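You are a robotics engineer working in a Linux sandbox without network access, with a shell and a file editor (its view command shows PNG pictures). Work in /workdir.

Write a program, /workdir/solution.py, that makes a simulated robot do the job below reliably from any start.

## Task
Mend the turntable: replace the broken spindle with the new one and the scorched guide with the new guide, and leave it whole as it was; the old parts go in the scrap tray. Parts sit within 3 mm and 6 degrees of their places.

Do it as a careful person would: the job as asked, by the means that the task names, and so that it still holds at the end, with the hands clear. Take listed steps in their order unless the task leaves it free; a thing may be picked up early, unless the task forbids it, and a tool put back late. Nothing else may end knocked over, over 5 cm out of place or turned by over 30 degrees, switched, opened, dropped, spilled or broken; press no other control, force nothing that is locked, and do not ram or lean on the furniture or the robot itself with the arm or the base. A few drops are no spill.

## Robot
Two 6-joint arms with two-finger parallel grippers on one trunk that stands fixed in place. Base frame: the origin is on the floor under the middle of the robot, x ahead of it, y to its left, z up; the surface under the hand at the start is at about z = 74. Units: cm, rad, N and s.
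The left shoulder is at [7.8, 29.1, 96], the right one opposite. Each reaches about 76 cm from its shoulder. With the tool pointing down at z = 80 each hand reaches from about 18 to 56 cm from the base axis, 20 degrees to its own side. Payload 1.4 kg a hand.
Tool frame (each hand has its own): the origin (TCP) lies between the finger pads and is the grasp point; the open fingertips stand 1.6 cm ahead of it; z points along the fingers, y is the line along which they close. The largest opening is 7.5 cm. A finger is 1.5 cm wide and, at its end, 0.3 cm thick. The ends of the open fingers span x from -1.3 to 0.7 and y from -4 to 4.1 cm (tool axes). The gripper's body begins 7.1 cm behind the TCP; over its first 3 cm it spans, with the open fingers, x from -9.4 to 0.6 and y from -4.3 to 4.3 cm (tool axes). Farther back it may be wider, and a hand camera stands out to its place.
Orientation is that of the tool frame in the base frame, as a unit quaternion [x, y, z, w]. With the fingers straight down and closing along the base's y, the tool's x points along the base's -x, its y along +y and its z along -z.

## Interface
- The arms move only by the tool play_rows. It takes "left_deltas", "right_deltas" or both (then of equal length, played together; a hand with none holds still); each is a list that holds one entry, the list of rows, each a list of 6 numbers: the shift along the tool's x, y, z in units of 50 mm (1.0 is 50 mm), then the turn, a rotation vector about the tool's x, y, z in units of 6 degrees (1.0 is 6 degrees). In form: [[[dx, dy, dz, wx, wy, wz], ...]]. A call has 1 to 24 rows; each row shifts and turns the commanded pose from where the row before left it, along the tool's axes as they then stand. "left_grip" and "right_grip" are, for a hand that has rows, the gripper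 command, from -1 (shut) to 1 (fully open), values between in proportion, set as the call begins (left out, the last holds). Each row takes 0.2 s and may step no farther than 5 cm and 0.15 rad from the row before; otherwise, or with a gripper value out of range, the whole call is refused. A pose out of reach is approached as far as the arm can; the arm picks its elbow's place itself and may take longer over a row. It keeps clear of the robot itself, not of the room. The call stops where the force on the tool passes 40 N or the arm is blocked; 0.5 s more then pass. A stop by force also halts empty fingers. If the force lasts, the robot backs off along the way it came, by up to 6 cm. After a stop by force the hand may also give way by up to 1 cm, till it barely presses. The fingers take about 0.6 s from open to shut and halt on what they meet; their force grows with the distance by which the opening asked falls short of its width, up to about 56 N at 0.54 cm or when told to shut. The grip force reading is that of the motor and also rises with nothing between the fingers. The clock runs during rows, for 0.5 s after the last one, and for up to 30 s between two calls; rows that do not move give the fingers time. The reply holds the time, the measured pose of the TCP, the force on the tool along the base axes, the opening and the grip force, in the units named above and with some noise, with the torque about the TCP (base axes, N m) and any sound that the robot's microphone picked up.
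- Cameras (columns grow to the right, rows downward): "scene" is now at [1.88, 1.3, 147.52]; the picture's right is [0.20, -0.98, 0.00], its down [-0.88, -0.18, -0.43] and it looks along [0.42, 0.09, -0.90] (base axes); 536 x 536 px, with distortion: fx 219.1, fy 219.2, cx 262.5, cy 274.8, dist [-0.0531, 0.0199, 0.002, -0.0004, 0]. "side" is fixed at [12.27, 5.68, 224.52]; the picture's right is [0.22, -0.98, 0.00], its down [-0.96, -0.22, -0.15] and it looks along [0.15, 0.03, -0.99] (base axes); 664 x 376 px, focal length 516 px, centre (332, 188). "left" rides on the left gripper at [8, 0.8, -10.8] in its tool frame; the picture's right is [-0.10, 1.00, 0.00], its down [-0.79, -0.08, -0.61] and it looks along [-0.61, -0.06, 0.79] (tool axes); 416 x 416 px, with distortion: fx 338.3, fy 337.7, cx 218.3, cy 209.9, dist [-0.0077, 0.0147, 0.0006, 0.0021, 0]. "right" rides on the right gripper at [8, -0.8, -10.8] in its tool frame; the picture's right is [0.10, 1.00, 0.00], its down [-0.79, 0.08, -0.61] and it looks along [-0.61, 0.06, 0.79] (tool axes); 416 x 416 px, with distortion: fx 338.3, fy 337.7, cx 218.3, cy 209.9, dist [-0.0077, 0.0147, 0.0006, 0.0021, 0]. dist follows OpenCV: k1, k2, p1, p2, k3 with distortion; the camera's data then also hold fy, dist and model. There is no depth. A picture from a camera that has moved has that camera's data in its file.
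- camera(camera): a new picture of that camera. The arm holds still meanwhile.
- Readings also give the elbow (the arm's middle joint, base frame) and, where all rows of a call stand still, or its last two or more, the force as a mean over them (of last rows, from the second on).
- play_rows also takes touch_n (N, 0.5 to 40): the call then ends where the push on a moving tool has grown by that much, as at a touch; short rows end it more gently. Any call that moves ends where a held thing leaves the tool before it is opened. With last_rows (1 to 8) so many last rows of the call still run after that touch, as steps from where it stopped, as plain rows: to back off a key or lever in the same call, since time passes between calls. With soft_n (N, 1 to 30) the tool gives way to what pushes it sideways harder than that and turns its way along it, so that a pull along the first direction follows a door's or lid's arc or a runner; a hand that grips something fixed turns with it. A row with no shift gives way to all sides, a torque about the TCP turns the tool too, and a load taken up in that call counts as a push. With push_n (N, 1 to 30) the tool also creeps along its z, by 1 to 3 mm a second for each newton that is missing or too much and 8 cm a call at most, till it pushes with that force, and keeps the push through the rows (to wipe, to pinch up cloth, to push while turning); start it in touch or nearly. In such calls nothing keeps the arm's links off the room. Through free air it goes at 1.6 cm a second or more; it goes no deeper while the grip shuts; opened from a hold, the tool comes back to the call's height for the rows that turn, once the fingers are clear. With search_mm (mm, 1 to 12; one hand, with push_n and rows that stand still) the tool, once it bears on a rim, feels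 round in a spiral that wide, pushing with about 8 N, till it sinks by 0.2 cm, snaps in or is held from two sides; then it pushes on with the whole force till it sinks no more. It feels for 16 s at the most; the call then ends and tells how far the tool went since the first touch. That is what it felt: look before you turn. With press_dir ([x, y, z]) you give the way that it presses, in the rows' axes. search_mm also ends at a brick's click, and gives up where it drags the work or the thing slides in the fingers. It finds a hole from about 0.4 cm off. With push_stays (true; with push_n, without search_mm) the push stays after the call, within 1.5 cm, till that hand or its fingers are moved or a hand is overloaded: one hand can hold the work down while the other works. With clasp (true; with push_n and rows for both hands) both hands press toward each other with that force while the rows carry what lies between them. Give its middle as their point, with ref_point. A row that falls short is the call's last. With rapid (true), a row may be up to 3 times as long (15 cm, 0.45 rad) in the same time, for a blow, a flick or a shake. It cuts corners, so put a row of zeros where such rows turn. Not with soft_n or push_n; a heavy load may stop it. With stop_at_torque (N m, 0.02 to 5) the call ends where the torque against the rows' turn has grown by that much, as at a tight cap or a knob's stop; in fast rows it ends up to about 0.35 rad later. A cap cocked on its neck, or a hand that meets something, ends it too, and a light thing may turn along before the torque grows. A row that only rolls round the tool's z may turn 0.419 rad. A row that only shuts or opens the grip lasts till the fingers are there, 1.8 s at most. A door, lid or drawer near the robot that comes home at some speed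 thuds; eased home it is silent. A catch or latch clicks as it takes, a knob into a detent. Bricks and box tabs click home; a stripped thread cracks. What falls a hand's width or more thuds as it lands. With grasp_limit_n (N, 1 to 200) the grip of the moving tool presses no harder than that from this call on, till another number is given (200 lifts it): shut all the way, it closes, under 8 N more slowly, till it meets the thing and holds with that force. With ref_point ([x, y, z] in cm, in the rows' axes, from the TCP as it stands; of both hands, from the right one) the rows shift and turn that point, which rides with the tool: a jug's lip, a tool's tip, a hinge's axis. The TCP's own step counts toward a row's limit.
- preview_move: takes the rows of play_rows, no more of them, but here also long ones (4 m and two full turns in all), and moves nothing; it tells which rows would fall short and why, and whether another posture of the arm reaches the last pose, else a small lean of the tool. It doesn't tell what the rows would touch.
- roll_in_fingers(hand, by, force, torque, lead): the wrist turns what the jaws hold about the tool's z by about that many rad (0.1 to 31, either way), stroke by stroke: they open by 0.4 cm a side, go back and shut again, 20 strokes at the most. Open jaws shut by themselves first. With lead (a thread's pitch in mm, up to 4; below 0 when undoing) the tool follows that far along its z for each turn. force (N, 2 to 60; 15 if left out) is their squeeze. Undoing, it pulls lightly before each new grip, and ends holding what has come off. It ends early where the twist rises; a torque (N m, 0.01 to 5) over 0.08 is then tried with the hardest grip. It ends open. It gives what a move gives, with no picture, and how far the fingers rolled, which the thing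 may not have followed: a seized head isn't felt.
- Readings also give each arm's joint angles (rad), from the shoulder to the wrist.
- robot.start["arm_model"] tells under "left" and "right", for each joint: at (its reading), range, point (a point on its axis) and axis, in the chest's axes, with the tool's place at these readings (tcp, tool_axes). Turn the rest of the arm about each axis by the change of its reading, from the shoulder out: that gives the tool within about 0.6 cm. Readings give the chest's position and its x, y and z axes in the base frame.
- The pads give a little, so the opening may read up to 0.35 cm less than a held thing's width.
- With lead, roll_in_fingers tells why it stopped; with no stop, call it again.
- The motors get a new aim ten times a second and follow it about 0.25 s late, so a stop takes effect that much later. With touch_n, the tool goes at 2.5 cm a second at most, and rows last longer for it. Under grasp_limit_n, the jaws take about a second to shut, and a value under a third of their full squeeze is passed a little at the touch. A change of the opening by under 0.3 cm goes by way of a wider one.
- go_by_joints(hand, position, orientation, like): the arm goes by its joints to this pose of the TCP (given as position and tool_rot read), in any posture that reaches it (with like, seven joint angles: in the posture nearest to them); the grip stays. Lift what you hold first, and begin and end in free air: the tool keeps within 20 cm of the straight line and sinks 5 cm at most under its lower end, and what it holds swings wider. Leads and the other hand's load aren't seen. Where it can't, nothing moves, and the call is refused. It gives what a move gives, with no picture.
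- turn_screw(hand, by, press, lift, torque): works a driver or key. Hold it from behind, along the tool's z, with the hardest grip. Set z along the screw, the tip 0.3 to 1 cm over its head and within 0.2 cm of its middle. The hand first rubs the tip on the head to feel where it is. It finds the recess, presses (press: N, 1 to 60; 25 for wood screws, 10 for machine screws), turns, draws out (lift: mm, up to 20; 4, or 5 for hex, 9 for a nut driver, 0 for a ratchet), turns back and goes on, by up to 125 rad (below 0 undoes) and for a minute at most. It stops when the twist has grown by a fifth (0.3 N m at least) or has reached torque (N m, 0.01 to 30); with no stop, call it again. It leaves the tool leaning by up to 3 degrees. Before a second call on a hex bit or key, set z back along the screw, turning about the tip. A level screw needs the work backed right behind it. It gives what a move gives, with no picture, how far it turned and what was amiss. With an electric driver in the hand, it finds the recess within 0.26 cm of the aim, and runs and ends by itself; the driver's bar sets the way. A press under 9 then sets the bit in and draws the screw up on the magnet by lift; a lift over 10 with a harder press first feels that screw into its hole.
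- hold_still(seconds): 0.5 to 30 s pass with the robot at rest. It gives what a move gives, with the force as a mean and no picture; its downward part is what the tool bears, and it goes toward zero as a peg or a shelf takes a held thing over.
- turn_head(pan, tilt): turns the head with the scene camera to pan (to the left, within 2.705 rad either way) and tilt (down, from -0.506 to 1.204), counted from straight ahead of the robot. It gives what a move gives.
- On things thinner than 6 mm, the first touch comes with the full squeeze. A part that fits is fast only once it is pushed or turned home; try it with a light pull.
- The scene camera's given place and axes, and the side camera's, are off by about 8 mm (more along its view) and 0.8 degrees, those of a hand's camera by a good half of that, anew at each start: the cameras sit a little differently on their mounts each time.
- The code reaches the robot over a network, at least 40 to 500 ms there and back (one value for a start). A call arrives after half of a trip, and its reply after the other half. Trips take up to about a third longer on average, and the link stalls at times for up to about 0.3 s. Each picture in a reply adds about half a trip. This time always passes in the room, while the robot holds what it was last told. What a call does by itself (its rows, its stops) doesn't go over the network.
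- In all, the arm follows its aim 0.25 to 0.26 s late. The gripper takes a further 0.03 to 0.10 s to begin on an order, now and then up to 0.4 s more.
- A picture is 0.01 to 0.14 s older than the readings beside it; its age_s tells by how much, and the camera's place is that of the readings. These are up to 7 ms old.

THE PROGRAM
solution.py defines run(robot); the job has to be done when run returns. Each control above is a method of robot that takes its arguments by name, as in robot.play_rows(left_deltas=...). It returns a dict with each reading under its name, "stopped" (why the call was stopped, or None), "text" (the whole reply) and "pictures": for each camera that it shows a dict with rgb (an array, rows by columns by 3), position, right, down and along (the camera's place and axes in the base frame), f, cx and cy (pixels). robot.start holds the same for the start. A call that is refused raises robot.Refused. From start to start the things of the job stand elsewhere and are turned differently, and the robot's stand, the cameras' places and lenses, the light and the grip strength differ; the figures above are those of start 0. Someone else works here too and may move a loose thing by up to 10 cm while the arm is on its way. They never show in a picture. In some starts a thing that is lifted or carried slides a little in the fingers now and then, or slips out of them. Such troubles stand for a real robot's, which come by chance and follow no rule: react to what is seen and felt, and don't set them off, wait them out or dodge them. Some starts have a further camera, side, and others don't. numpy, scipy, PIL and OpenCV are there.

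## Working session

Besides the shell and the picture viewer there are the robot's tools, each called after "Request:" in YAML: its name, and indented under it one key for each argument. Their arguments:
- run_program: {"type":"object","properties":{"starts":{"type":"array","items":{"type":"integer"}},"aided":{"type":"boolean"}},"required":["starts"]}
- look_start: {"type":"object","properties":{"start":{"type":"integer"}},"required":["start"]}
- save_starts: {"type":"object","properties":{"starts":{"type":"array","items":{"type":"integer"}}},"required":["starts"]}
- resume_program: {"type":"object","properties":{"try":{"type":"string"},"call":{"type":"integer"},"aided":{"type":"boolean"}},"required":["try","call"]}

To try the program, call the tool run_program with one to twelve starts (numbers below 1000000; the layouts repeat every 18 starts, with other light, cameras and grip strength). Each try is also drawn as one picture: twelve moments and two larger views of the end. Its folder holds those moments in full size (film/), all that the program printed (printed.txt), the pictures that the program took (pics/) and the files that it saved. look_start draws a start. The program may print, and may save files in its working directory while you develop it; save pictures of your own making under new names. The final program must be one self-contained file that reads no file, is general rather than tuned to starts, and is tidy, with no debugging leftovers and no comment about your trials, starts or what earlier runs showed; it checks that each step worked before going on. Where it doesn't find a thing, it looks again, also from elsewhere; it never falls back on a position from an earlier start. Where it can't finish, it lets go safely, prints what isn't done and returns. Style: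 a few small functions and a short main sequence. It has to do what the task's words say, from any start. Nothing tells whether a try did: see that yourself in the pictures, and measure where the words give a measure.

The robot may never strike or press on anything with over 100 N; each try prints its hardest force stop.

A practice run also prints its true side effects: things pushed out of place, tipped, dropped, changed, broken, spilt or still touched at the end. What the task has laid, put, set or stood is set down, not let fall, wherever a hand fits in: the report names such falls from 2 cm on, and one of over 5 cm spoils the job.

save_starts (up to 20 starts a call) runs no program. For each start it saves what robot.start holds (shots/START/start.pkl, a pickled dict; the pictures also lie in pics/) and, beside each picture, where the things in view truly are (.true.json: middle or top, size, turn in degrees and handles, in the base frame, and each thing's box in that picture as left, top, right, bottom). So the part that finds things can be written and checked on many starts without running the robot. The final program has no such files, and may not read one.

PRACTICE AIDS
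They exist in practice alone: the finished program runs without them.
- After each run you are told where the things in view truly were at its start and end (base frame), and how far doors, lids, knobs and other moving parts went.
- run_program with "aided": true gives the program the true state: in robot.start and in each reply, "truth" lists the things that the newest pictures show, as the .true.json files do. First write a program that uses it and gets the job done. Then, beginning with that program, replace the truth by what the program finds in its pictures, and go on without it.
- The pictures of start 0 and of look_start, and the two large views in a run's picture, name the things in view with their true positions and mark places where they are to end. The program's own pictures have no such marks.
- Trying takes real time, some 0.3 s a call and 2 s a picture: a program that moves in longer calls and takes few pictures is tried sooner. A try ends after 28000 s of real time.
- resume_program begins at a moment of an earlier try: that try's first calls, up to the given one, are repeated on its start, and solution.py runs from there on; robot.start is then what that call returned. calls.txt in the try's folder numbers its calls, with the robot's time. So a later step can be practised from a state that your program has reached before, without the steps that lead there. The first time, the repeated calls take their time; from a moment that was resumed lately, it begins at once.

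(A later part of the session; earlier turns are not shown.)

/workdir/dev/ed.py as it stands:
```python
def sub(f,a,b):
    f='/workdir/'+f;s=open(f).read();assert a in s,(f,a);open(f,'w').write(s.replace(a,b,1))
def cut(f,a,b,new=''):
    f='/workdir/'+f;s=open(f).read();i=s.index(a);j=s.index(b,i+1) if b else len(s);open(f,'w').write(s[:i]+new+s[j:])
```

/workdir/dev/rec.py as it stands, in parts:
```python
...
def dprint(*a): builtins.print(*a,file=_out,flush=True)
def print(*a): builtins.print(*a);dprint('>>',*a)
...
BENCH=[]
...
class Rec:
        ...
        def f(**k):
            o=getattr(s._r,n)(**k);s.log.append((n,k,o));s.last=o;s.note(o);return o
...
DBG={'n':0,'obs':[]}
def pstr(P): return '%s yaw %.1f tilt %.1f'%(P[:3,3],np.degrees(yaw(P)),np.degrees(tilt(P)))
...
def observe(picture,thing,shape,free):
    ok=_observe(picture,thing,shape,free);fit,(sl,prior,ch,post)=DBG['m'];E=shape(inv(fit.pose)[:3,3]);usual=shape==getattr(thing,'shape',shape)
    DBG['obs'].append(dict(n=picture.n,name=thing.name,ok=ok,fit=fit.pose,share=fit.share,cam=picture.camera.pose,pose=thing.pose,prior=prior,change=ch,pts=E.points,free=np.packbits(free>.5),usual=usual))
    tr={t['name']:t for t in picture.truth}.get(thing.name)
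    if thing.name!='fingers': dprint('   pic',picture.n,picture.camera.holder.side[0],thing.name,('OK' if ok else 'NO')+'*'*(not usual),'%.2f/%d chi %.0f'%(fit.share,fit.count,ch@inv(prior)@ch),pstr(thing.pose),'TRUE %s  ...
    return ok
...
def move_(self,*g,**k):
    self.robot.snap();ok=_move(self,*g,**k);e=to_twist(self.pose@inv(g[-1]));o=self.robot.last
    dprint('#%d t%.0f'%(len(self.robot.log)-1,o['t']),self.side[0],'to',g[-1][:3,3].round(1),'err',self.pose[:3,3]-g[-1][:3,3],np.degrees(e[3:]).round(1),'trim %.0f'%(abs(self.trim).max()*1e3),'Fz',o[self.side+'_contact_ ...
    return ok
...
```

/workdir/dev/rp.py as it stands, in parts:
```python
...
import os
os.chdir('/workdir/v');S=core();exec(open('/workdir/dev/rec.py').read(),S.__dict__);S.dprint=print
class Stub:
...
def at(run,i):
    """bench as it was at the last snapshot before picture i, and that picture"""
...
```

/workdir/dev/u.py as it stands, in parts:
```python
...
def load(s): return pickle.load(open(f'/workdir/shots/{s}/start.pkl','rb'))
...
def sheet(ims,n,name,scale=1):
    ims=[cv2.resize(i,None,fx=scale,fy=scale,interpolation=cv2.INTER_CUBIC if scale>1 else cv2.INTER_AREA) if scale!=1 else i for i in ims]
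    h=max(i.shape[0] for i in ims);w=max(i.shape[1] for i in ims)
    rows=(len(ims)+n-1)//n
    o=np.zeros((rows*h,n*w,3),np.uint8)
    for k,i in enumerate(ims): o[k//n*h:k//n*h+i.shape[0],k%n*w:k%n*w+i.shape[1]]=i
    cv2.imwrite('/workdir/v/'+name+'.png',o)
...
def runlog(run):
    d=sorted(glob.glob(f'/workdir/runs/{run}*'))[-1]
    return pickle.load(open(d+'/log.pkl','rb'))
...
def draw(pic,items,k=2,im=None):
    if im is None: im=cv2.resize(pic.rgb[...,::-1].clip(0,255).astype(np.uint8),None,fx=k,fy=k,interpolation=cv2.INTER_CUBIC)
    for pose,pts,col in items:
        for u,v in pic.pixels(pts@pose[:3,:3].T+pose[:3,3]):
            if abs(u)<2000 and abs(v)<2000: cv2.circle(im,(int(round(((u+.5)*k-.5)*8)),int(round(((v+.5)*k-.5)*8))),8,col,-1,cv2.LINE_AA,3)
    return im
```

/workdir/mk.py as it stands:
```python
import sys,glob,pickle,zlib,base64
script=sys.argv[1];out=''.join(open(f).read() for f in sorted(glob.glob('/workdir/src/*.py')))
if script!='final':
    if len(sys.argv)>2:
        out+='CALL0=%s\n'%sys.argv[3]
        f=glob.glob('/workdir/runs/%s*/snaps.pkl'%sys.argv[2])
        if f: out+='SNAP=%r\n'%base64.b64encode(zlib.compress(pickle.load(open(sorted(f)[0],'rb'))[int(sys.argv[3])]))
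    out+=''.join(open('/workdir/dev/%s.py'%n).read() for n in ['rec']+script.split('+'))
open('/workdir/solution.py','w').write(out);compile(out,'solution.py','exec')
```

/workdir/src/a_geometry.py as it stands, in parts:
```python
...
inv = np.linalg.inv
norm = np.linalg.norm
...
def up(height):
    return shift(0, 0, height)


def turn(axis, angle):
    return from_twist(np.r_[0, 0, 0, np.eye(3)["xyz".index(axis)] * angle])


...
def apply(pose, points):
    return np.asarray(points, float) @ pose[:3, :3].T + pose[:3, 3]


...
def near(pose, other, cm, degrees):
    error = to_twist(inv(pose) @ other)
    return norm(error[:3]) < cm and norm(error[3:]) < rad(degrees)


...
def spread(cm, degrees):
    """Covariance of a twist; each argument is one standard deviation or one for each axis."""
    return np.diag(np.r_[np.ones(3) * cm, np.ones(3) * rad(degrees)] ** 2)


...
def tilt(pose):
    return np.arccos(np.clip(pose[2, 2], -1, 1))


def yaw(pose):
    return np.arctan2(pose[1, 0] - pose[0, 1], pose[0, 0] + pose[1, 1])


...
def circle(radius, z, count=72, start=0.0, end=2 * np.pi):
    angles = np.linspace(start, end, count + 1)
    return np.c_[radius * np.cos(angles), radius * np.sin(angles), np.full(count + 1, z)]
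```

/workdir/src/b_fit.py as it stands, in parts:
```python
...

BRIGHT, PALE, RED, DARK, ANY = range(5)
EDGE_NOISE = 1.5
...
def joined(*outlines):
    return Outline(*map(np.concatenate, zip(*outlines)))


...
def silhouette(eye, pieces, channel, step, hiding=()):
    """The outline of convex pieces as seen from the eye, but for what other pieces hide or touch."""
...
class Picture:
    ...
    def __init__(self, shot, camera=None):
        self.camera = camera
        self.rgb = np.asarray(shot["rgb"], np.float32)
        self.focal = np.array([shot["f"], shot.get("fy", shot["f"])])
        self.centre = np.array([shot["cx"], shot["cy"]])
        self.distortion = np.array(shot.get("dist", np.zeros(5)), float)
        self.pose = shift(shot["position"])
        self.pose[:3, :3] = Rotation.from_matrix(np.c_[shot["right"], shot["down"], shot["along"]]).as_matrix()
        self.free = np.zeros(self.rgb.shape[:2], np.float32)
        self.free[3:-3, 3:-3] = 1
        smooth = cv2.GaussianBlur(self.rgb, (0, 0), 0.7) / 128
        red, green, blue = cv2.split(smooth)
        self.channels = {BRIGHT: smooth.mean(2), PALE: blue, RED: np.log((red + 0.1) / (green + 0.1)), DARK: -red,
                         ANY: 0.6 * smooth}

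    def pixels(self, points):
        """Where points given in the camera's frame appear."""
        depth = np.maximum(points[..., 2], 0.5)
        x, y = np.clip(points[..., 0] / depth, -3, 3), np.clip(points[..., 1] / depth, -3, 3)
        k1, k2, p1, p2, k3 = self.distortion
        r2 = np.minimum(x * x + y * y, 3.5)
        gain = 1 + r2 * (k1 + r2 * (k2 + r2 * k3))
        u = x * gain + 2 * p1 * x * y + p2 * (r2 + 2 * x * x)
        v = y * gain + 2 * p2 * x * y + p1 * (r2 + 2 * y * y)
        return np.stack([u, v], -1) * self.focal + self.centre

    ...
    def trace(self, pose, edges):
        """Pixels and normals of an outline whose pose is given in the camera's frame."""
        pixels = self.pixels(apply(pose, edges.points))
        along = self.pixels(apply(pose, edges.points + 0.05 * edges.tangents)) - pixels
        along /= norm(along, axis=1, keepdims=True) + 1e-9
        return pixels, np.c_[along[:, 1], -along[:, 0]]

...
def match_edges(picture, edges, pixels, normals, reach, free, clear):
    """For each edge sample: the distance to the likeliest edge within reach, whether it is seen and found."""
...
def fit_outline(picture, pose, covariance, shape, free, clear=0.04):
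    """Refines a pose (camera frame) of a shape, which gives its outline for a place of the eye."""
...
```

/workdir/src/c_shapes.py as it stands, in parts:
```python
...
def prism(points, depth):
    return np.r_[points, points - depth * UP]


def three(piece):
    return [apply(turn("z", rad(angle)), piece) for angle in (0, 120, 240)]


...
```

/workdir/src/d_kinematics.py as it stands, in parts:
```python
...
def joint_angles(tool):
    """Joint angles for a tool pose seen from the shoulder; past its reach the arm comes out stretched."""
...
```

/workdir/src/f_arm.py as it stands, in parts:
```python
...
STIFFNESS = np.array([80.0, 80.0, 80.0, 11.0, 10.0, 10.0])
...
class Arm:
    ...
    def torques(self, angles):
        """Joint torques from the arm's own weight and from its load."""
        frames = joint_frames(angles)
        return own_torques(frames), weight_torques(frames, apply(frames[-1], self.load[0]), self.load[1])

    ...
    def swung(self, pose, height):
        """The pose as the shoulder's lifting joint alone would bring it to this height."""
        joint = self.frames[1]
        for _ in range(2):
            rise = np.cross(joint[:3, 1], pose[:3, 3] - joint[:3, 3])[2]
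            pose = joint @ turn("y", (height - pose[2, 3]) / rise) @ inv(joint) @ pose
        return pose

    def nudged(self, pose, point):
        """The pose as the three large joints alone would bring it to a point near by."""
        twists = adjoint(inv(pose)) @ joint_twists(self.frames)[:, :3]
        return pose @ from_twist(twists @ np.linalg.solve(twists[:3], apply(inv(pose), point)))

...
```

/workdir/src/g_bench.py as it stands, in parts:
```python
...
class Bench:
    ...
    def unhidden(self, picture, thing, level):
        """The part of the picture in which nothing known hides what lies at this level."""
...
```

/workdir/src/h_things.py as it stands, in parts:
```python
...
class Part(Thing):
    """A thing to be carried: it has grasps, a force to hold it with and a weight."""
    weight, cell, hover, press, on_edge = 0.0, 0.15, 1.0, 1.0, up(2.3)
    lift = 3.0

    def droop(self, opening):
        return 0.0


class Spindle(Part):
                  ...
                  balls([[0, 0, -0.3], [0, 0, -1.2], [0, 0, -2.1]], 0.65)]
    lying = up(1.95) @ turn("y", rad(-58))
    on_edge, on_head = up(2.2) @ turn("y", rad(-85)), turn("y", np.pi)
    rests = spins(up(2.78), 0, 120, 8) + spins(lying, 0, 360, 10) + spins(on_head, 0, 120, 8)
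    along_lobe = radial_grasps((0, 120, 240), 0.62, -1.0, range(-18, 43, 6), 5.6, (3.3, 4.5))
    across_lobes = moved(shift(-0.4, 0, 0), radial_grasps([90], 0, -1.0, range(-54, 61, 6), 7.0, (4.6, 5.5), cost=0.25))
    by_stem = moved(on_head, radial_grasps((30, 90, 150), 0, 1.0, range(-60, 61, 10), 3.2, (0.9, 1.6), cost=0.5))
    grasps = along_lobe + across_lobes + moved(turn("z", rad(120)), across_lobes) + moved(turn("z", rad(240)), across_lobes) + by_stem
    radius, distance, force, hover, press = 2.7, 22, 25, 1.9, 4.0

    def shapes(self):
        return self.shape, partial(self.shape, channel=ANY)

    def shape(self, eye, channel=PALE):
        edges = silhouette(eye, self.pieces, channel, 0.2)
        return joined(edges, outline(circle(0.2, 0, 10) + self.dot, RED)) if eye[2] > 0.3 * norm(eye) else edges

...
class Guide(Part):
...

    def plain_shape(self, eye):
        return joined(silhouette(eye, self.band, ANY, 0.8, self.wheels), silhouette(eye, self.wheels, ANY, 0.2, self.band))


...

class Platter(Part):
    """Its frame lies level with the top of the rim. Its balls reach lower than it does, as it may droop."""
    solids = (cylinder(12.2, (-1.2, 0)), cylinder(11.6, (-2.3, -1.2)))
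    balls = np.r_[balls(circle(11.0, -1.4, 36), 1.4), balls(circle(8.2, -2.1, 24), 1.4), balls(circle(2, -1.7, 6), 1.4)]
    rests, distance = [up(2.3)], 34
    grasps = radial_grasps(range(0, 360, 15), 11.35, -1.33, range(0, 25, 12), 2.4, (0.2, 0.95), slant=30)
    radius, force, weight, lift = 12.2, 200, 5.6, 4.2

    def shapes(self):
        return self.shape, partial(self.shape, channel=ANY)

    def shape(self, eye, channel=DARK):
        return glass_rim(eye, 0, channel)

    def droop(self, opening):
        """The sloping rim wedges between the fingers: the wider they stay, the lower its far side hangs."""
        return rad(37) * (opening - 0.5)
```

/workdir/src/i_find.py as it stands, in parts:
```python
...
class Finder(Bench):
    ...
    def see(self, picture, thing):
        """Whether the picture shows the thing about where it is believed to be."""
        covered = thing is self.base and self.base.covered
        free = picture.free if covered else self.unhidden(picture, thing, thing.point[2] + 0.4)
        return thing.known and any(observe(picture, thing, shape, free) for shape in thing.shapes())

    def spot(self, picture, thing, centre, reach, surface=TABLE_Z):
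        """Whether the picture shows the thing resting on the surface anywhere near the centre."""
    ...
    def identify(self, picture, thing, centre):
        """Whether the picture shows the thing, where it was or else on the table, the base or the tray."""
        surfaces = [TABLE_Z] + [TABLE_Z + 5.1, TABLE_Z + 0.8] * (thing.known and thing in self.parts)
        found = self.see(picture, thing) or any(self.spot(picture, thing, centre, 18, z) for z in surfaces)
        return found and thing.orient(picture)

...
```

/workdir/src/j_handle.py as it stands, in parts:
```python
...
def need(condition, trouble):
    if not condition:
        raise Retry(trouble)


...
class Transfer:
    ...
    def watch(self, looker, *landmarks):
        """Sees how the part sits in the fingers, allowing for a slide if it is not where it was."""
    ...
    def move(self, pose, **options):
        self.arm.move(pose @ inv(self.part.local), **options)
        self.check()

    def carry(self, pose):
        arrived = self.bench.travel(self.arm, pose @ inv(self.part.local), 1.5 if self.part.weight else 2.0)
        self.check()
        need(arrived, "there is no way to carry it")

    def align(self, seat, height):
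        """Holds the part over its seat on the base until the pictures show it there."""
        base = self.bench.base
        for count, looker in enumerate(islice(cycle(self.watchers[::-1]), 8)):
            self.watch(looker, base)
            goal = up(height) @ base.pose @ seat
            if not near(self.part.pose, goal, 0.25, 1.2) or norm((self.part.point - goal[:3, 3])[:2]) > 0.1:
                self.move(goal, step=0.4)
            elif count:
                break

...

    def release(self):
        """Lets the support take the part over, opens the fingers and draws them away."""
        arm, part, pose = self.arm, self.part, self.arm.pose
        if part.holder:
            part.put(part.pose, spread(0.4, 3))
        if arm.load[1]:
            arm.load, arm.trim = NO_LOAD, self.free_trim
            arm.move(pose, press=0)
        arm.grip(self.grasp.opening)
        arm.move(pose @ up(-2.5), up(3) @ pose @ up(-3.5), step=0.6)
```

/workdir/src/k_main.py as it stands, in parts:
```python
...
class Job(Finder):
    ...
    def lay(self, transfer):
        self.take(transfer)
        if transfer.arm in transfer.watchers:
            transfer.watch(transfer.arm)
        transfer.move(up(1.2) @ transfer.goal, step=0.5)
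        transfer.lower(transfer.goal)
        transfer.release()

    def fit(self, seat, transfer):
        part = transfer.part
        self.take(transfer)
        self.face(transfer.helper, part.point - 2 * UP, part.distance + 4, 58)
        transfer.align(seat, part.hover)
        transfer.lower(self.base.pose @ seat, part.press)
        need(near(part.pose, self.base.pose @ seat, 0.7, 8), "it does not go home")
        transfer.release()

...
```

View /workdir/v/a.png

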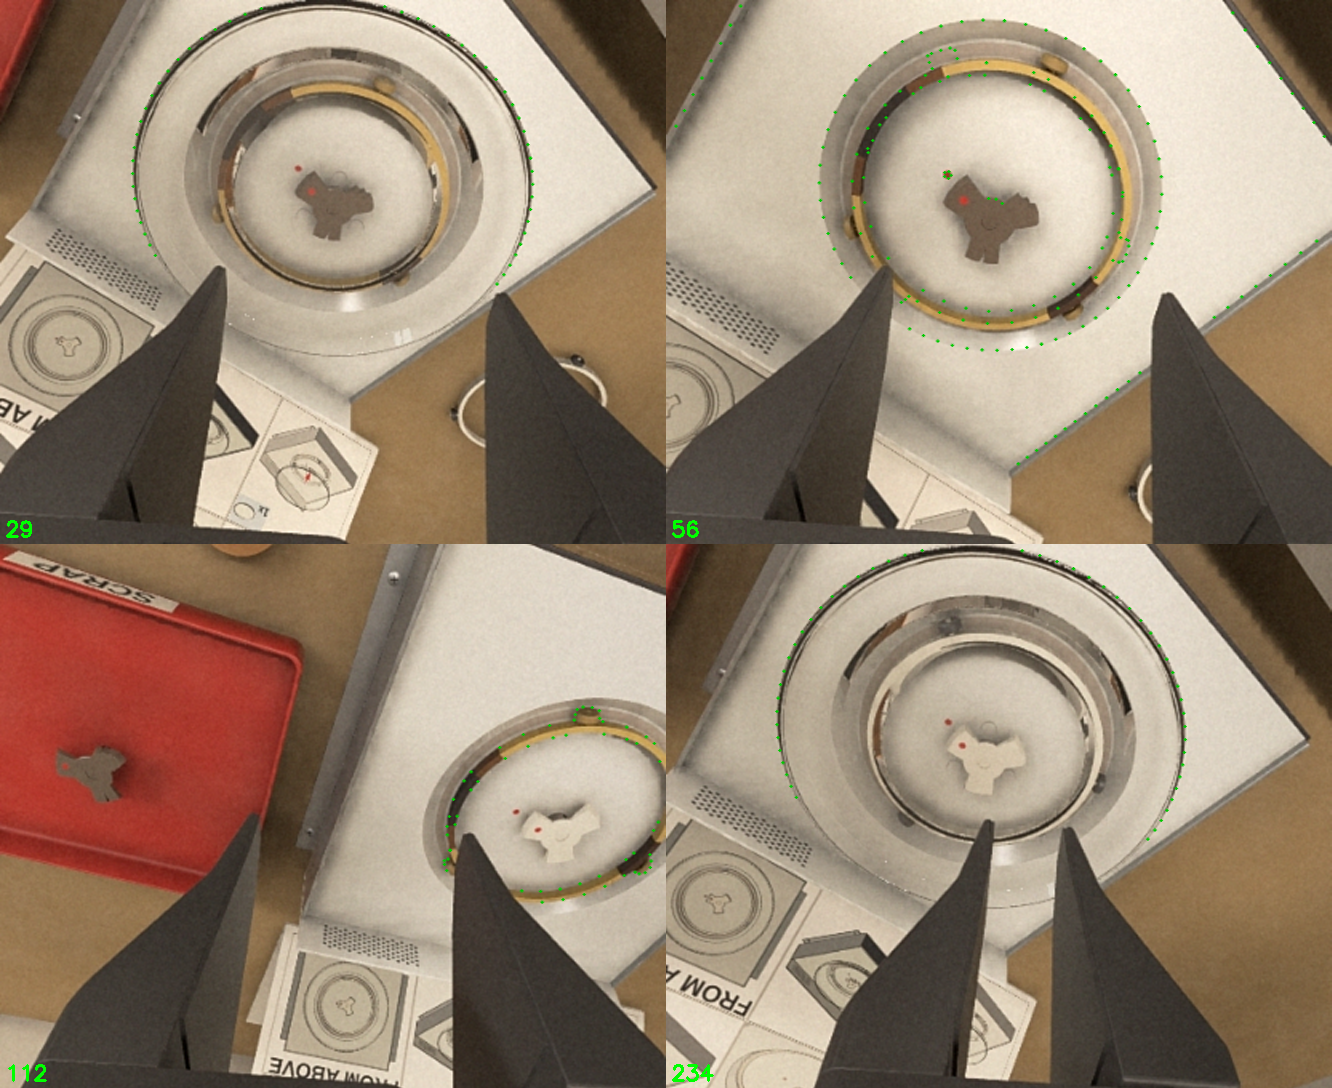

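```bash
cd /workdir/dev; cat > e.py <<'E'
from ed import *
sub('src/b_fit.py',"BRIGHT, PALE, RED, DARK, ANY = range(5)","BRIGHT, PALE, RED, WARM, DARK, ANY = range(6)")
cut('src/b_fit.py',"        self.channels = {","\n    def pixels",'''        self.channels = {BRIGHT: smooth.mean(2), PALE: blue, DARK: -red, ANY: 0.6 * smooth,
                         RED: np.log((red + 0.1) / (green + 0.1)), WARM: (red - blue) / (red + blue + 0.1)}
''')
cut('src/h_things.py',"    def plain_shape","class Platter",'''    def plain_shape(self, eye, channel=ANY):
        return joined(silhouette(eye, self.band, channel, 0.8, self.wheels),
                      silhouette(eye, self.wheels, channel, 0.2, self.band))


class ScorchedGuide(Guide):
    def shape(self, eye):
        return self.plain_shape(eye, WARM)


''')
sub('src/h_things.py','''    weight, cell, hover, press, on_edge = 0.0, 0.15, 1.0, 1.0, up(2.3)
    lift = 3.0
''','''    weight, cell, hover, press, on_edge = 0.0, 0.15, 0.9, 1.0, up(2.3)
    lift, entry = 3.0, 0.0
''')
sub('src/h_things.py',"radius, distance, force, hover, press = 2.7, 22, 25, 1.9, 4.0","radius, distance, force, hover, entry, press = 2.7, 22, 25, 0.6, 1.4, 4.0")
cut('src/j_handle.py',"    def align(","    def release(",'''    def steer(self, goal):
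        """Holds the part where the shoulder can swing it down onto the goal while the other joints stick."""
        arm, part = self.arm, self.part
        for _ in range(7):
            hover, landing = arm.swung(goal, goal[2, 3] + part.hover), arm.swung(part.pose, goal[2, 3])
            if near(landing, goal, 0.08, 1.5) and near(part.pose, hover, 0.35, 3):
                return
            self.move(arm.nudged(part.pose, hover[:3, 3]) if near(landing, goal, 0.6, 1.2) else hover, step=0.5)

    def align(self, seat):
        """Steers the part over its seat on the base by pictures that show both."""
        base, seen = self.bench.base, 0
        for looker in islice(cycle(self.watchers[::-1]), 6):
            if self.watch(looker, base):
                seen += 1
                self.steer(up(self.part.entry) @ base.pose @ seat)
            if seen == 3:
                break
        need(seen, "it is not to be seen in the fingers")

    def lower(self, goal):
        self.move(self.arm.swung(self.part.pose, goal[2, 3] - 0.2), step=0.25, press=1.0)

    def insert(self, seat):
        """Tells whether the part has gone home."""
        base, part = self.bench.base, self.part
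        self.align(seat)
        self.lower(up(part.entry) @ base.pose @ seat)
        if part.entry:
            self.move(base.pose @ seat, step=0.25, press=part.press)
        return near(part.pose, base.pose @ seat, 0.7, 8)

''')
sub('src/j_handle.py','"there is no way to carry it"','"its way is blocked"')
sub('src/k_main.py','''        transfer.align(seat, part.hover)
        transfer.lower(self.base.pose @ seat, part.press)
        need(near(part.pose, self.base.pose @ seat, 0.7, 8), "it does not go home")
''','''        need(any(transfer.insert(seat) for _ in range(3)), "it does not go home")
''')
sub('src/k_main.py',"transfer.move(up(1.2) @ transfer.goal, step=0.5)","transfer.move(transfer.arm.swung(transfer.goal, transfer.goal[2, 3] + 1.2), step=0.5)")
sub('src/i_find.py','''        found = self.see(picture, thing) or''','''        if thing in self.parts and norm(centre - self.base.point) < 12:
            self.see(picture, self.base)
        found = self.see(picture, thing) or''')
E
python e.py; cat > t.py <<'E'
from rp import *
S.dprint=lambda *a:0
for run,ids in (('030_start8',(29,56,58,60,108,110,112,128,131,140,146)),('026_start4',None),('027_start8',None),('029_start4',None),('025_start18',None)):
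    L=runlog(run)
    for i in ids or [i for i,l in enumerate(L) if l[0]=='camera' and i>12][::3][:5]:
        try: b,a,p=at(run,i)
        except Exception as e: print(run,i,'x');continue
        tr={t['name']:t for t in p.truth}.get('scorched guide')
        if not tr: continue
        b.platter.known=False;G=b.old_guide;o=[];c=np.array(tr['centre'])
        for reach in (1.5,18):
            m,C=b.belief.mean.copy(),b.belief.covariance.copy()
            ok=b.spot(p,G,c,reach,c[2]-.7);f=S.DBG['m'][0];o.append('%s %.2f/%d %s %.0f/%.0f'%(ok,f.share,f.count,G.point-b.base.point,np.degrees(S.yaw(G.pose))%120,np.degrees(S.tilt(G.pose))));b.belief.mean,b.belief.covariance=m,C
        print(run[:3],i,tr['centre'],tr['yaw']%120,*o,sep=' | ')
E
python t.py
```

```text
030 | 56 | [37.9, -7.0, 79.2] | 80.0 | True 0.78/137 [-0.16 -0.19  0.44] 79/1 | True 0.78/137 [-0.16 -0.19  0.44] 79/1
030 | 60 | [37.9, -7.0, 79.2] | 80.0 | True 0.70/98 [-0.18 -0.23  0.37] 79/1 | True 0.70/98 [-0.18 -0.23  0.37] 79/1
030 | 108 | [37.9, -7.0, 79.2] | 80.0 | True 0.69/102 [-0.23 -0.11  0.43] 80/0 | True 0.69/102 [-0.23 -0.11  0.43] 80/0
030 | 112 | [37.9, -7.0, 79.2] | 80.0 | True 0.87/102 [-0.06  0.17  0.35] 80/1 | True 0.87/102 [-0.06  0.17  0.35] 80/1
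030 | 128 | [38.6, -8.3, 79.5] | 73.0 | True 0.73/126 [ 0.42 -1.32  0.81] 73/3 | True 0.73/126 [ 0.42 -1.32  0.81] 73/3
030 | 131 | [38.6, -8.3, 79.5] | 73.0 | True 0.85/67 [ 0.78 -1.28  0.43] 72/4 | True 0.85/67 [ 0.78 -1.28  0.43] 72/4
030 | 140 | [44.6, -38.8, 77.7] | 75.0 | False 0.50/37 [  6.49 -32.15  -1.05] 75/1 | False 0.50/37 [  6.49 -32.15  -1.05] 75/1
030 | 146 | [45.0, -38.8, 75.1] | 75.0 | True 0.87/151 [  6.82 -31.82  -3.66] 75/0 | True 0.87/151 [  6.82 -31.82  -3.66] 75/0
027 | 45 | [37.0, -6.1, 79.5] | 82.0 | False 0.48/59 [ 0.04 -0.01  0.19] 119/0 | False 0.48/53 [ 0.04 -0.01  0.19] 119/0
025_start18 41 x
```

```bash
cd /workdir/dev; cat >> rp.py <<'E'
def good(p,pose,shape,free,k=3,half=110):
    """crop with found (green) / missing (magenta) edge samples; pose in the camera frame"""
    E=shape(inv(pose)[:3,3]);px,nr=p.trace(pose,E);d,seen,found=S.match_edges(p,E,px,nr,2,free,.04);g=found&(abs(d)<1.2)
    im=draw(p,[(pose,E.points[g],(0,200,0)),(pose,E.points[seen&~g],(255,0,255))],k);c=np.clip(px[seen].mean(0),half,416-half)
    return im[int((c[1]-half)*k):int((c[1]+half)*k),int((c[0]-half)*k):int((c[0]+half)*k)]
E
cat > t.py <<'E'
from rp import *
S.dprint=lambda *a:0;ims=[]
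for run,i in (('030_start8',108),('030_start8',56)):
    b,a,p=at(run,i);G=b.old_guide;c=np.array({t['name']:t for t in p.truth}['scorched guide']['centre'])
    b.spot(p,G,c,2,c[2]-.7);f=S.DBG['m'][0];print(S.DBG['obs'][-1]['usual']);ims.append(good(p,f.pose,G.shape,b.unhidden(p,G,79.6),2.7,120))
sheet(ims,2,'a')
E
python t.py
```

```text
True
True
```

View /workdir/v/a.png

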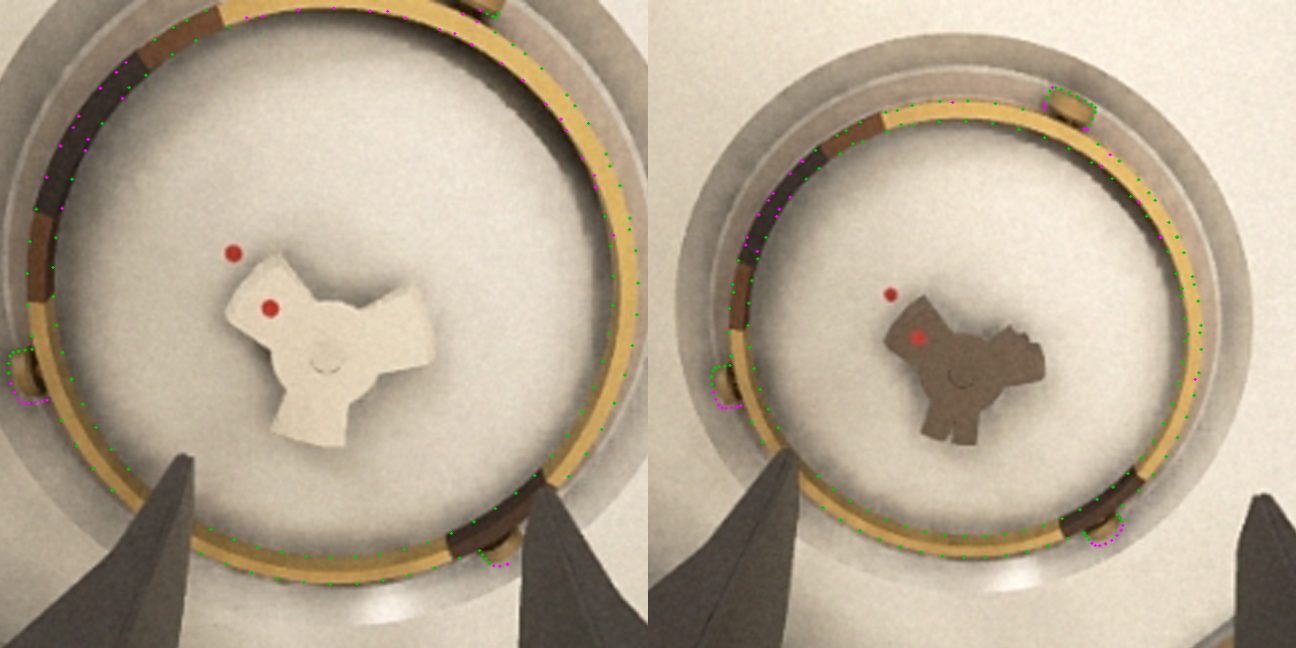

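```bash
cd /workdir/dev; cat > t.py <<'E'
from rp import *
S.dprint=lambda *a:0;rad=np.radians
C=[]
for i in (56,60,108,112,128):
    b,a,p=at('030_start8',i);G=b.old_guide;c=np.array({t['name']:t for t in p.truth}['scorched guide']['centre']);b.spot(p,G,c,2,c[2]-.7);C.append((p,S.DBG['m'][0].pose,b.unhidden(p,G,79.6)))
for r,out,th in ((.68,8.27,.55),(.68,8.15,.45),(.62,8.2,.5),(.6,8.15,.45),(.55,8.2,.5),(.6,8.27,.5)):
    S.ScorchedGuide.wheels=S.three(S.apply(S.turn("y", np.pi / 2), S.prism(S.circle(r,out,16),th)))
    print(r,out,th,[round(S.fit_outline(p,P,S.spread(.2,2),G.shape,f).share,2) for p,P,f in C])
E
python t.py
```

```text
0.68 8.27 0.55 [np.float64(0.78), np.float64(0.7), np.float64(0.69), np.float64(0.87), np.float64(0.73)]
0.68 8.15 0.45 [np.float64(0.81), np.float64(0.76), np.float64(0.73), np.float64(0.88), np.float64(0.76)]
0.62 8.2 0.5 [np.float64(0.85), np.float64(0.81), np.float64(0.78), np.float64(0.95), np.float64(0.79)]
0.6 8.15 0.45 [np.float64(0.84), np.float64(0.8), np.float64(0.78), np.float64(0.92), np.float64(0.79)]
0.55 8.2 0.5 [np.float64(0.84), np.float64(0.78), np.float64(0.75), np.float64(0.92), np.float64(0.76)]
0.6 8.27 0.5 [np.float64(0.82), np.float64(0.76), np.float64(0.76), np.float64(0.93), np.float64(0.78)]
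```

```bash
cd /workdir/dev; cat > e.py <<'E'
from ed import *
sub('src/h_things.py','''class ScorchedGuide(Guide):
''','''class ScorchedGuide(Guide):
    wheels, share = three(apply(turn("y", np.pi / 2), prism(circle(0.62, 8.2, 16), 0.5))), 0.55

''')
# shorter log: skip empty fits, show places relative to the base
sub('dev/rec.py',"    if thing.name!='fingers': dprint(","    b=BENCH[0];rel='rel %s'%apply(inv(b.base.pose),thing.point) if thing is not b.base and norm(thing.point-b.base.point)<9 else ''\n    if thing.name!='fingers' and (usual or ok): dprint(")
sub('dev/rec.py',"pstr(thing.pose),'TRUE %s","pstr(thing.pose),rel,'TRUE %s")
sub('dev/rec.py',",*([(1e3*x).round().astype(int) for x in (joint_angles(self.command)-self.angles,-self.torques(self.angles)[1]/STIFFNESS)] if self.load[1] else []))",",*[l for l in o['text'].split('\\n') if 'leant' in l])")
E
python e.py; python mock.py 4 8 9 5; cd ..; python mk.py z0
```

```text
4 0s calls 1 pics 2 rows 11 | CRASH   File "/workdir/src/g_bench.py", line 80, in travel
    return way is not None and arm.move(*way, step=step)
                               ~~~~~~~~^^^^^^^^^^^^^^^^^
  File "/workdir/src/f_arm.py", line 171, in move
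    done = self.play(rows, **options)
  File "/workdir/src/f_arm.py", line 130, in play
    if all(self.call(rows[first:first + 24], **options) for first in range(0, len(rows), 24)):
       ~~~^^^^^^^^^^^^^^^^^^^^^^^^^^^^^^^^^^^^^^^^^^^^^^^^^^^^^^^^^^^^^^^^^^^^^^^^^^^^^^^^^^^
  File "/workdir/src/f_arm.py", line 130, in <genexpr>
    if all(self.call(rows[first:first + 24], **options) for first in range(0, len(rows), 24)):
           ~~~~~~~~~^^^^^^^^^^^^^^^^^^^^^^^^^^^^^^^^^^^
  File "/workdir/src/f_arm.py", line 125, in call
    self.posture = list(reply[self.side + "_joint angles"])
                        ~~~~~^^^^^^^^^^^^^^^^^^^^^^^^^^^^^
KeyError: 'right_joint angles'
```

Request:
run_program:
  starts: [4,8,5,3]
  aided: true

```text
start 4: the program ran to its end; ended at 649 s after 273 calls; force stops 0; side effects: none; picture: runs/035_start4/film.png
truly, at the start (base frame, cm): new guide middle [52.1, 22.5, 74.7], turned -71.0 degrees; glass platter middle [48.0, -7.0, 81.1], turned -90.0 degrees; new spindle middle [31.6, -26.2, 75.4], turned -121.0 degrees; scrap top [54.5, -39.0, 74.4], turned -90.0 degrees; drilled block middle [36.5, -32.0, 74.8], turned -90.0 degrees; third new guide wheel middle [44.2, 24.1, 74.7], turned to -0.0 degrees (shut 0.0, open 360.0); scrap tray middle [54.5, -39.0, 75.5], turned -90.0 degrees; first new guide wheel middle [54.6, 14.9, 74.7], turned to -0.0 degrees (shut 0.0, open 360.0)
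truly, at the end (base frame, cm): new guide middle [48.1, -7.1, 79.2], turned -161.0 degrees; glass platter middle [40.2, 38.1, 75.2], turned -72.0 degrees; new spindle middle [48.0, -7.2, 79.0], turned -90.0 degrees; broken spindle middle [55.5, -39.1, 75.8], turned -93.0 degrees; scorched guide middle [55.2, -38.5, 75.1], turned -45.0 degrees; scrap top [54.5, -39.0, 74.4], turned -90.0 degrees; first new guide wheel middle [40.6, -9.7, 79.2], turned to -139.9 degrees (shut 0.0, open 360.0); second new guide wheel middle [54.2, -12.3, 79.2], turned to -257.8 degrees (shut 0.0, open 360.0)
truly, parts that move: third new guide wheel turns from 0 (shut) to 360 (open) degrees: -0 at the start, -0 to 1807.3 on the way, 1807.3 at the end; first new guide wheel turns from 0 (shut) to 360 (open) degrees: -0 at the start, -197.9 to -0 on the way, -139.9 at the end; second new guide wheel turns from 0 (shut) to 360 (open) degrees: -0 at the start, -257.8 to -0 on the way, -257.8 at the end; third scorched guide wheel turns from 0 (shut) to 360 (open) degrees: 9 at the start, 6.1 to 9 on the way, 6.1 at the end; second scorched guide wheel turns from 0 (shut) to 360 (open) degrees: -1.8 at the start, -1.8 to 1.4 on the way, 1.4 at the end; first scorched guide wheel turns from 0 (shut) to 360 (open) degrees: 5.8 at the start, 5.8 to 6.1 on the way, 6.1 at the end
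glass platter: its way is blocked; trying again
glass platter: its way is blocked; trying again
glass platter: its way is blocked; trying again
glass platter: its way is blocked; trying again
EXC GiveUp('the glass platter does not get to its place')

start 8: the program ran to its end; ended at 490 s after 209 calls; force stops 0; side effects: none; picture: runs/035_start8/film.png
truly, at the start (base frame, cm): new guide middle [44.6, 26.1, 74.7], turned -39.0 degrees; glass platter middle [38.0, -7.0, 81.1], turned -90.0 degrees; new spindle middle [25.4, -26.6, 75.4], turned -170.0 degrees; scrap top [44.5, -39.0, 74.4], turned -90.0 degrees; drilled block middle [26.5, -32.0, 74.8], turned -90.0 degrees; third new guide wheel middle [37.2, 23.2, 74.7], turned to -0.0 degrees (shut 0.0, open 360.0); scrap tray middle [44.5, -39.0, 75.5], turned -90.0 degrees
truly, at the end (base frame, cm): new guide middle [38.0, -7.0, 79.2], turned -39.0 degrees; glass platter middle [40.2, 45.4, 75.2], turned -39.0 degrees; new spindle middle [38.0, -7.2, 79.0], turned -89.0 degrees; broken spindle middle [45.6, -39.2, 75.8], turned -93.0 degrees; scorched guide middle [45.0, -38.8, 75.1], turned -46.0 degrees; scrap top [44.5, -39.0, 74.4], turned -90.0 degrees; third scorched guide wheel middle [37.2, -40.8, 75.1], turned to -14.7 degrees (shut 0.0, open 360.0); drilled block middle [26.5, -32.0, 74.8], turned -90.0 degrees; scrap tray middle [44.5, -39.0, 75.5], turned -90.0 degrees; second scorched guide wheel middle [47.1, -31.1, 75.1], turned to -0.2 degrees (shut 0.0, open 360.0); first scorched guide wheel middle [50.6, -44.5, 75.1], turned to -17.1 degrees (shut 0.0, open 360.0); third new guide wheel middle [30.6, -9.9, 79.2], turned to -0.7 degrees (shut 0.0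, open 360.0)
truly, parts that move: third new guide wheel turns from 0 (shut) to 360 (open) degrees: -0 at the start, -0.7 to -0 on the way, -0.7 at the end; first new guide wheel turns from 0 (shut) to 360 (open) degrees: 0 at the start, 0 to 2.2 on the way, 2.2 at the end; second new guide wheel turns from 0 (shut) to 360 (open) degrees: -0 at the start, -0.3 to 1.1 on the way, 1.1 at the end; third scorched guide wheel turns from 0 (shut) to 360 (open) degrees: -15.6 at the start, -15.6 to -14.7 on the way, -14.7 at the end; second scorched guide wheel turns from 0 (shut) to 360 (open) degrees: 0.2 at the start, -0.8 to 0.2 on the way, -0.2 at the end; first scorched guide wheel turns from 0 (shut) to 360 (open) degrees: -21 at the start, -21 to -17.1 on the way, -17.1 at the end
glass platter: its way is blocked; trying again
EXC GiveUp('there is no room on the table')

start 5: the program ran to its end; ended at 198 s after 85 calls; force stops 0; side effects: none; picture: runs/035_start5/film.png
truly, at the start (base frame, cm): new guide middle [36.1, 29.0, 74.7], turned -84.0 degrees; glass platter middle [33.0, -2.0, 81.1], turned -90.0 degrees; new spindle middle [21.3, -32.5, 75.4], turned 146.0 degrees; scrap top [39.5, -34.0, 74.4], turned -90.0 degrees; drilled block middle [21.5, -27.0, 74.8], turned -90.0 degrees; scrap tray middle [39.5, -34.0, 75.5], turned -90.0 degrees; first new guide wheel middle [36.9, 21.1, 74.7], turned to 0.0 degrees (shut 0.0, open 360.0); leaflet middle [66.4, 1.4, 87.3], turned -84.0 degrees
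truly, at the end (base frame, cm): new guide middle [36.1, 29.0, 74.7], turned -84.0 degrees; glass platter middle [38.1, 52.5, 75.2], turned -37.0 degrees; new spindle middle [21.3, -32.5, 75.4], turned 146.0 degrees; broken spindle middle [40.4, -34.2, 75.8], turned -92.0 degrees; scorched guide middle [33.1, -2.1, 79.2], turned -38.0 degrees; scrap top [39.5, -34.0, 74.4], turned -90.0 degrees; drilled block middle [21.5, -27.0, 74.8], turned -90.0 degrees; scrap tray middle [39.5, -34.0, 75.5], turned -90.0 degrees; second new guide wheel middle [42.6, 33.8, 74.7], turned to -0.0 degrees (shut 0.0, open 360.0)
truly, parts that move: first new guide wheel turns from 0 (shut) to 360 (open) degrees: 0 at the start, 0 to 0 on the way, 0 at the end; third new guide wheel turns from 0 (shut) to 360 (open) degrees: -0 at the start, -0 to -0 on the way, -0 at the end; second new guide wheel turns from 0 (shut) to 360 (open) degrees: -0 at the start, -0 to -0 on the way, -0 at the end; third scorched guide wheel turns from 0 (shut) to 360 (open) degrees: -33.4 at the start, -33.4 to -33.4 on the way, -33.4 at the end; second scorched guide wheel turns from 0 (shut) to 360 (open) degrees: -2.2 at the start, -2.2 to -2.2 on the way, -2.2 at the end; first scorched guide wheel turns from 0 (shut) to 360 (open) degrees: -20.9 at the start, -20.9 to -20.9 on the way, -20.9 at the end
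EXC GiveUp('no hand can take the new spindle')

start 3: the program ran to its end; ended at 740 s after 269 calls; force stops 0; side effects: none; picture: runs/035_start3/film.png
truly, at the start (base frame, cm): new guide middle [42.5, 36.9, 74.7], turned -68.0 degrees; glass platter middle [43.0, 3.0, 81.1], turned -90.0 degrees; new spindle middle [28.1, -14.2, 75.4], turned -11.0 degrees; scorched guide middle [43.0, 3.0, 79.2], turned -40.0 degrees; scrap top [49.5, -29.0, 74.4], turned -90.0 degrees; drilled block middle [31.5, -22.0, 74.8], turned -90.0 degrees; scrap tray middle [49.5, -29.0, 75.5], turned -90.0 degrees; first new guide wheel middle [45.5, 29.4, 74.7], turned to -0.0 degrees (shut 0.0, open 360.0)
truly, at the end (base frame, cm): new guide middle [43.1, 3.1, 79.2], turned -40.0 degrees; glass platter middle [38.9, 54.8, 75.2], turned -86.0 degrees; new spindle middle [43.0, 2.8, 79.0], turned -91.0 degrees; broken spindle middle [50.4, -29.4, 75.8], turned -92.0 degrees; scorched guide middle [50.0, -28.4, 75.1], turned -44.0 degrees; scrap top [49.5, -29.0, 74.4], turned -90.0 degrees; third new guide wheel middle [35.6, 0.3, 79.2], turned to 1.3 degrees (shut 0.0, open 360.0)
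truly, parts that move: first new guide wheel turns from 0 (shut) to 360 (open) degrees: -0 at the start, -0 to 2.5 on the way, 2.5 at the end; third new guide wheel turns from 0 (shut) to 360 (open) degrees: -0 at the start, -0 to 1.3 on the way, 1.3 at the end; second new guide wheel turns from 0 (shut) to 360 (open) degrees: -0 at the start, -2.3 to -0 on the way, -1.6 at the end; first scorched guide wheel turns from 0 (shut) to 360 (open) degrees: -29.4 at the start, -40 to -29.4 on the way, -40 at the end; third scorched guide wheel turns from 0 (shut) to 360 (open) degrees: 8.2 at the start, 5.1 to 8.2 on the way, 5.1 at the end; second scorched guide wheel turns from 0 (shut) to 360 (open) degrees: 3.4 at the start, 3.4 to 12.5 on the way, 7.8 at the end
glass platter: its way is blocked; trying again
glass platter: its way is blocked; trying again
glass platter: its way is blocked; trying again
glass platter: its way is blocked; trying again
EXC GiveUp('the glass platter does not get to its place')
```

```bash
cd /workdir; for s in 3 8; do echo == $s; sed -n '/put_platter_back/,$p' runs/035_start$s/dbg.txt | cut -c1-190 | head -22; done; echo; tail -22 runs/035_start5/dbg.txt | grep "pic\|^#" | cut -c1-190
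```

```text
== 3
===== put_platter_back 187
#188 t487 r to [ 32. -42.  97.] err [ 0.01 -0.04 -0.07] [-0.1  0.1  0.6] trim 6 Fz 0.0 w 1.88   
#189 t490 l to [36.6 53.3 95.2] err [ 0.17 -0.06 -0.19] [-0.   0.  -0.2] trim 4 Fz -1.6 w 1.89   
   pic 190 l glass platter OK 0.99/82 chi 0 [42.93 59.27 76.12] yaw 0.1 tilt 0.7  TRUE [43.3, 59.4, 75.2] -88.0 0
#192 t497 l to [32.  49.9 79.8] err [ 0.23 -0.14  0.03] [ 0.2 -0.3 -0.1] trim 9 Fz -0.5 w 2.39   
#193 t500 l to [33.4 50.4 77.5] err [0.03 0.01 0.07] [ 0.3 -0.3 -0.1] trim 11 Fz -0.8 w 2.39   
#194 t503 l to [34.3 50.8 76. ] err [-0.01  0.07  0.09] [ 0.1 -0.3  0. ] trim 12 Fz -0.4 w 2.39   
#196 t509 l to [34.3 50.7 78.6] err [-0.36 -0.1  -0.18] [-0.7  1.   0.2] trim 4 Fz -6.1 w 0.52   
#197 t511 l to [34.3 50.7 80.2] err [-0.07  0.02 -0.02] [-0.2  0.1  0.2] trim 5 Fz -5.6 w 0.52   
#198 t518 r to [ 35.4   7.8 107.8] err [ 0.09 -0.1   0.  ] [ 0.2  0.1 -0.2] trim 6 Fz 1.0 w 1.88   
   pic 199 r base NO 0.00/0 chi 0 [42.4   2.93 79.05] yaw -0.3 tilt 0.0  
   pic 199 r glass platter NO 1.00/15 chi 2 [42.84 59.31 80.26] yaw 0.3 tilt 0.6  TRUE [43.0, 59.9, 79.8] -86.0 2
   pic 199 r glass platter NO 1.00/15 chi 1 [42.84 59.31 80.26] yaw 0.3 tilt 0.6  TRUE [43.0, 59.9, 79.8] -86.0 2
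   pic 199 r glass platter NO 1.00/16 chi 2 [42.84 59.31 80.26] yaw 0.3 tilt 0.6  TRUE [43.0, 59.9, 79.8] -86.0 2
>> glass platter: its way is blocked; trying again
#200 t523 l to [34.3 50.7 80.2] err [0.43 0.32 0.37] [ 0.6 -1.1  0.2] trim 4 Fz -6.3 w 0.52   
#201 t528 l to [33.1 50.  76.9] err [-0.17 -0.1  -0.06] [-0.1  0.4 -0. ] trim 4 Fz -2.2 w 0.51 1.0  
#202 t531 l to [33.  49.9 76.9] err [-0.45 -0.42 -0.41] [-1.2  1.1  0. ] trim 12 Fz -0.7 w 0.43 0  
#204 t538 l to [31.4 49.4 83. ] err [-0.07 -0.23 -0.14] [-0.4  0.6 -0.2] trim 9 Fz -0.3 w 2.42   
#205 t543 r to [ 32. -42.  97.] err [ 0.05  0.08 -0.22] [0.1 0.3 0.1] trim 6 Fz -0.5 w 1.88   
#206 t548 l to [35.2 52.4 94.9] err [-0.21 -0.13  0.09] [-0.2 -0.1 -0.1] trim 9 Fz -0.3 w 2.42   
   pic 207 l glass platter OK 0.99/79 chi 5 [41.04 58.51 76.07] yaw 0.2 tilt 1.4  TRUE [41.1, 58.6, 75.2] -85.0 0
== 8
===== put_platter_back 165
#166 t385 r to [ 32. -42.  97.] err [ 0.03  0.05 -0.02] [-0.3  0.2  0.4] trim 3 Fz -0.6 w 1.89   
#167 t387 l to [33.8 44.  96.4] err [ 0.    0.05 -0.01] [-0.1 -0.1 -0.2] trim 9 Fz -0.8 w 1.89   
   pic 168 l glass platter OK 1.00/91 chi 2 [37.99 47.12 76.15] yaw 40.1 tilt 1.5  TRUE [38.4, 47.2, 75.2] -48.0 0
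#170 t392 l to [25.7 54.5 80.1] err [-0.05  0.27 -0.13] [-0.2  0.2  0.1] trim 4 Fz -0.6 w 2.38   
#171 t395 l to [27.1 54.1 77.8] err [-0.07  0.39  0.25] [-0.  -0.2  0.1] trim 8 Fz 0.8 w 2.38   
#172 t396 l to [27.1 54.1 77.8] err [ 0.03  0.01 -0.  ] [-0.1 -0.4  0. ] trim 7 Fz -0.2 w 2.38   
#173 t398 l to [28.  53.9 76.3] err [0.06 0.2  0.14] [ 0.2 -0.2  0.3] trim 7 Fz 0.8 w 2.38   
#174 t400 l to [28.  53.9 76.3] err [0.02 0.03 0.08] [ 0.  -0.1  0.2] trim 6 Fz -0.1 w 2.38   
#176 t404 l to [28.1 54.  78.8] err [-0.05 -0.1  -0.22] [-0.4  0.1  0.3] trim 6 Fz -6.1 w 0.4   
#177 t407 l to [28.1 54.  80.5] err [-0.05 -0.14 -0.12] [-0.3  0.1  0.2] trim 6 Fz -5.6 w 0.4   
#179 t414 r to [26.8 22.1 98. ] err [-0.37  0.61  0.34] [1.1 0.2 0.1] trim 11 Fz 1.8 w 1.89   
   pic 180 r base NO 0.00/0 chi 0 [37.61 -7.33 79.05] yaw -0.2 tilt 0.0  
   pic 180 r glass platter NO 1.00/19 chi 6 [37.97 47.02 80.25] yaw 40.4 tilt 1.7  TRUE [39.1, 47.8, 79.4] -43.0 2
   pic 180 r glass platter NO 1.00/20 chi 5 [37.97 47.02 80.25] yaw 40.4 tilt 1.7  TRUE [39.1, 47.8, 79.4] -43.0 2
   pic 180 r glass platter NO 1.00/20 chi 3 [37.97 47.02 80.25] yaw 40.4 tilt 1.7  TRUE [39.1, 47.8, 79.4] -43.0 2
#183 t422 l to [34.5  4.3 86.5] err [ 5.9  22.92 -2.46] [ 9.   2.1 21.4] trim 6 Fz 0.4 w 0.53  STOP None 
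>> glass platter: its way is blocked; trying again
#186 t430 l to [28.1 54.  80.5] err [ 0.96 -0.6   0.69] [-1.5 -3.  -0.8] trim 29 Fz -4.3 w 0.43   
#188 t438 l to [27.2 50.2 75.2] err [1.04 0.77 1.67] [ 0.4 -3.6  0.4] trim 29 Fz 6.7 w 0.36 1.0  
#189 t440 l to [28.2 50.9 76.9] err [0.17 0.07 0.15] [ 0.1 -0.7 -0. ] trim 6 Fz 2.3 w 0.36 0  
#191 t445 l to [26.6 51.9 82.8] err [ 0.15 -0.3  -0.38] [-0.3  0.3 -0.6] trim 4 Fz -0.9 w 2.35   

#84 t198 r to [ 21.6 -27.5  92.9] err [-0.02 -0.02  0.04] [ 0.2  0.1 -0.3] trim 2 Fz -1.5 w 5.59   
```

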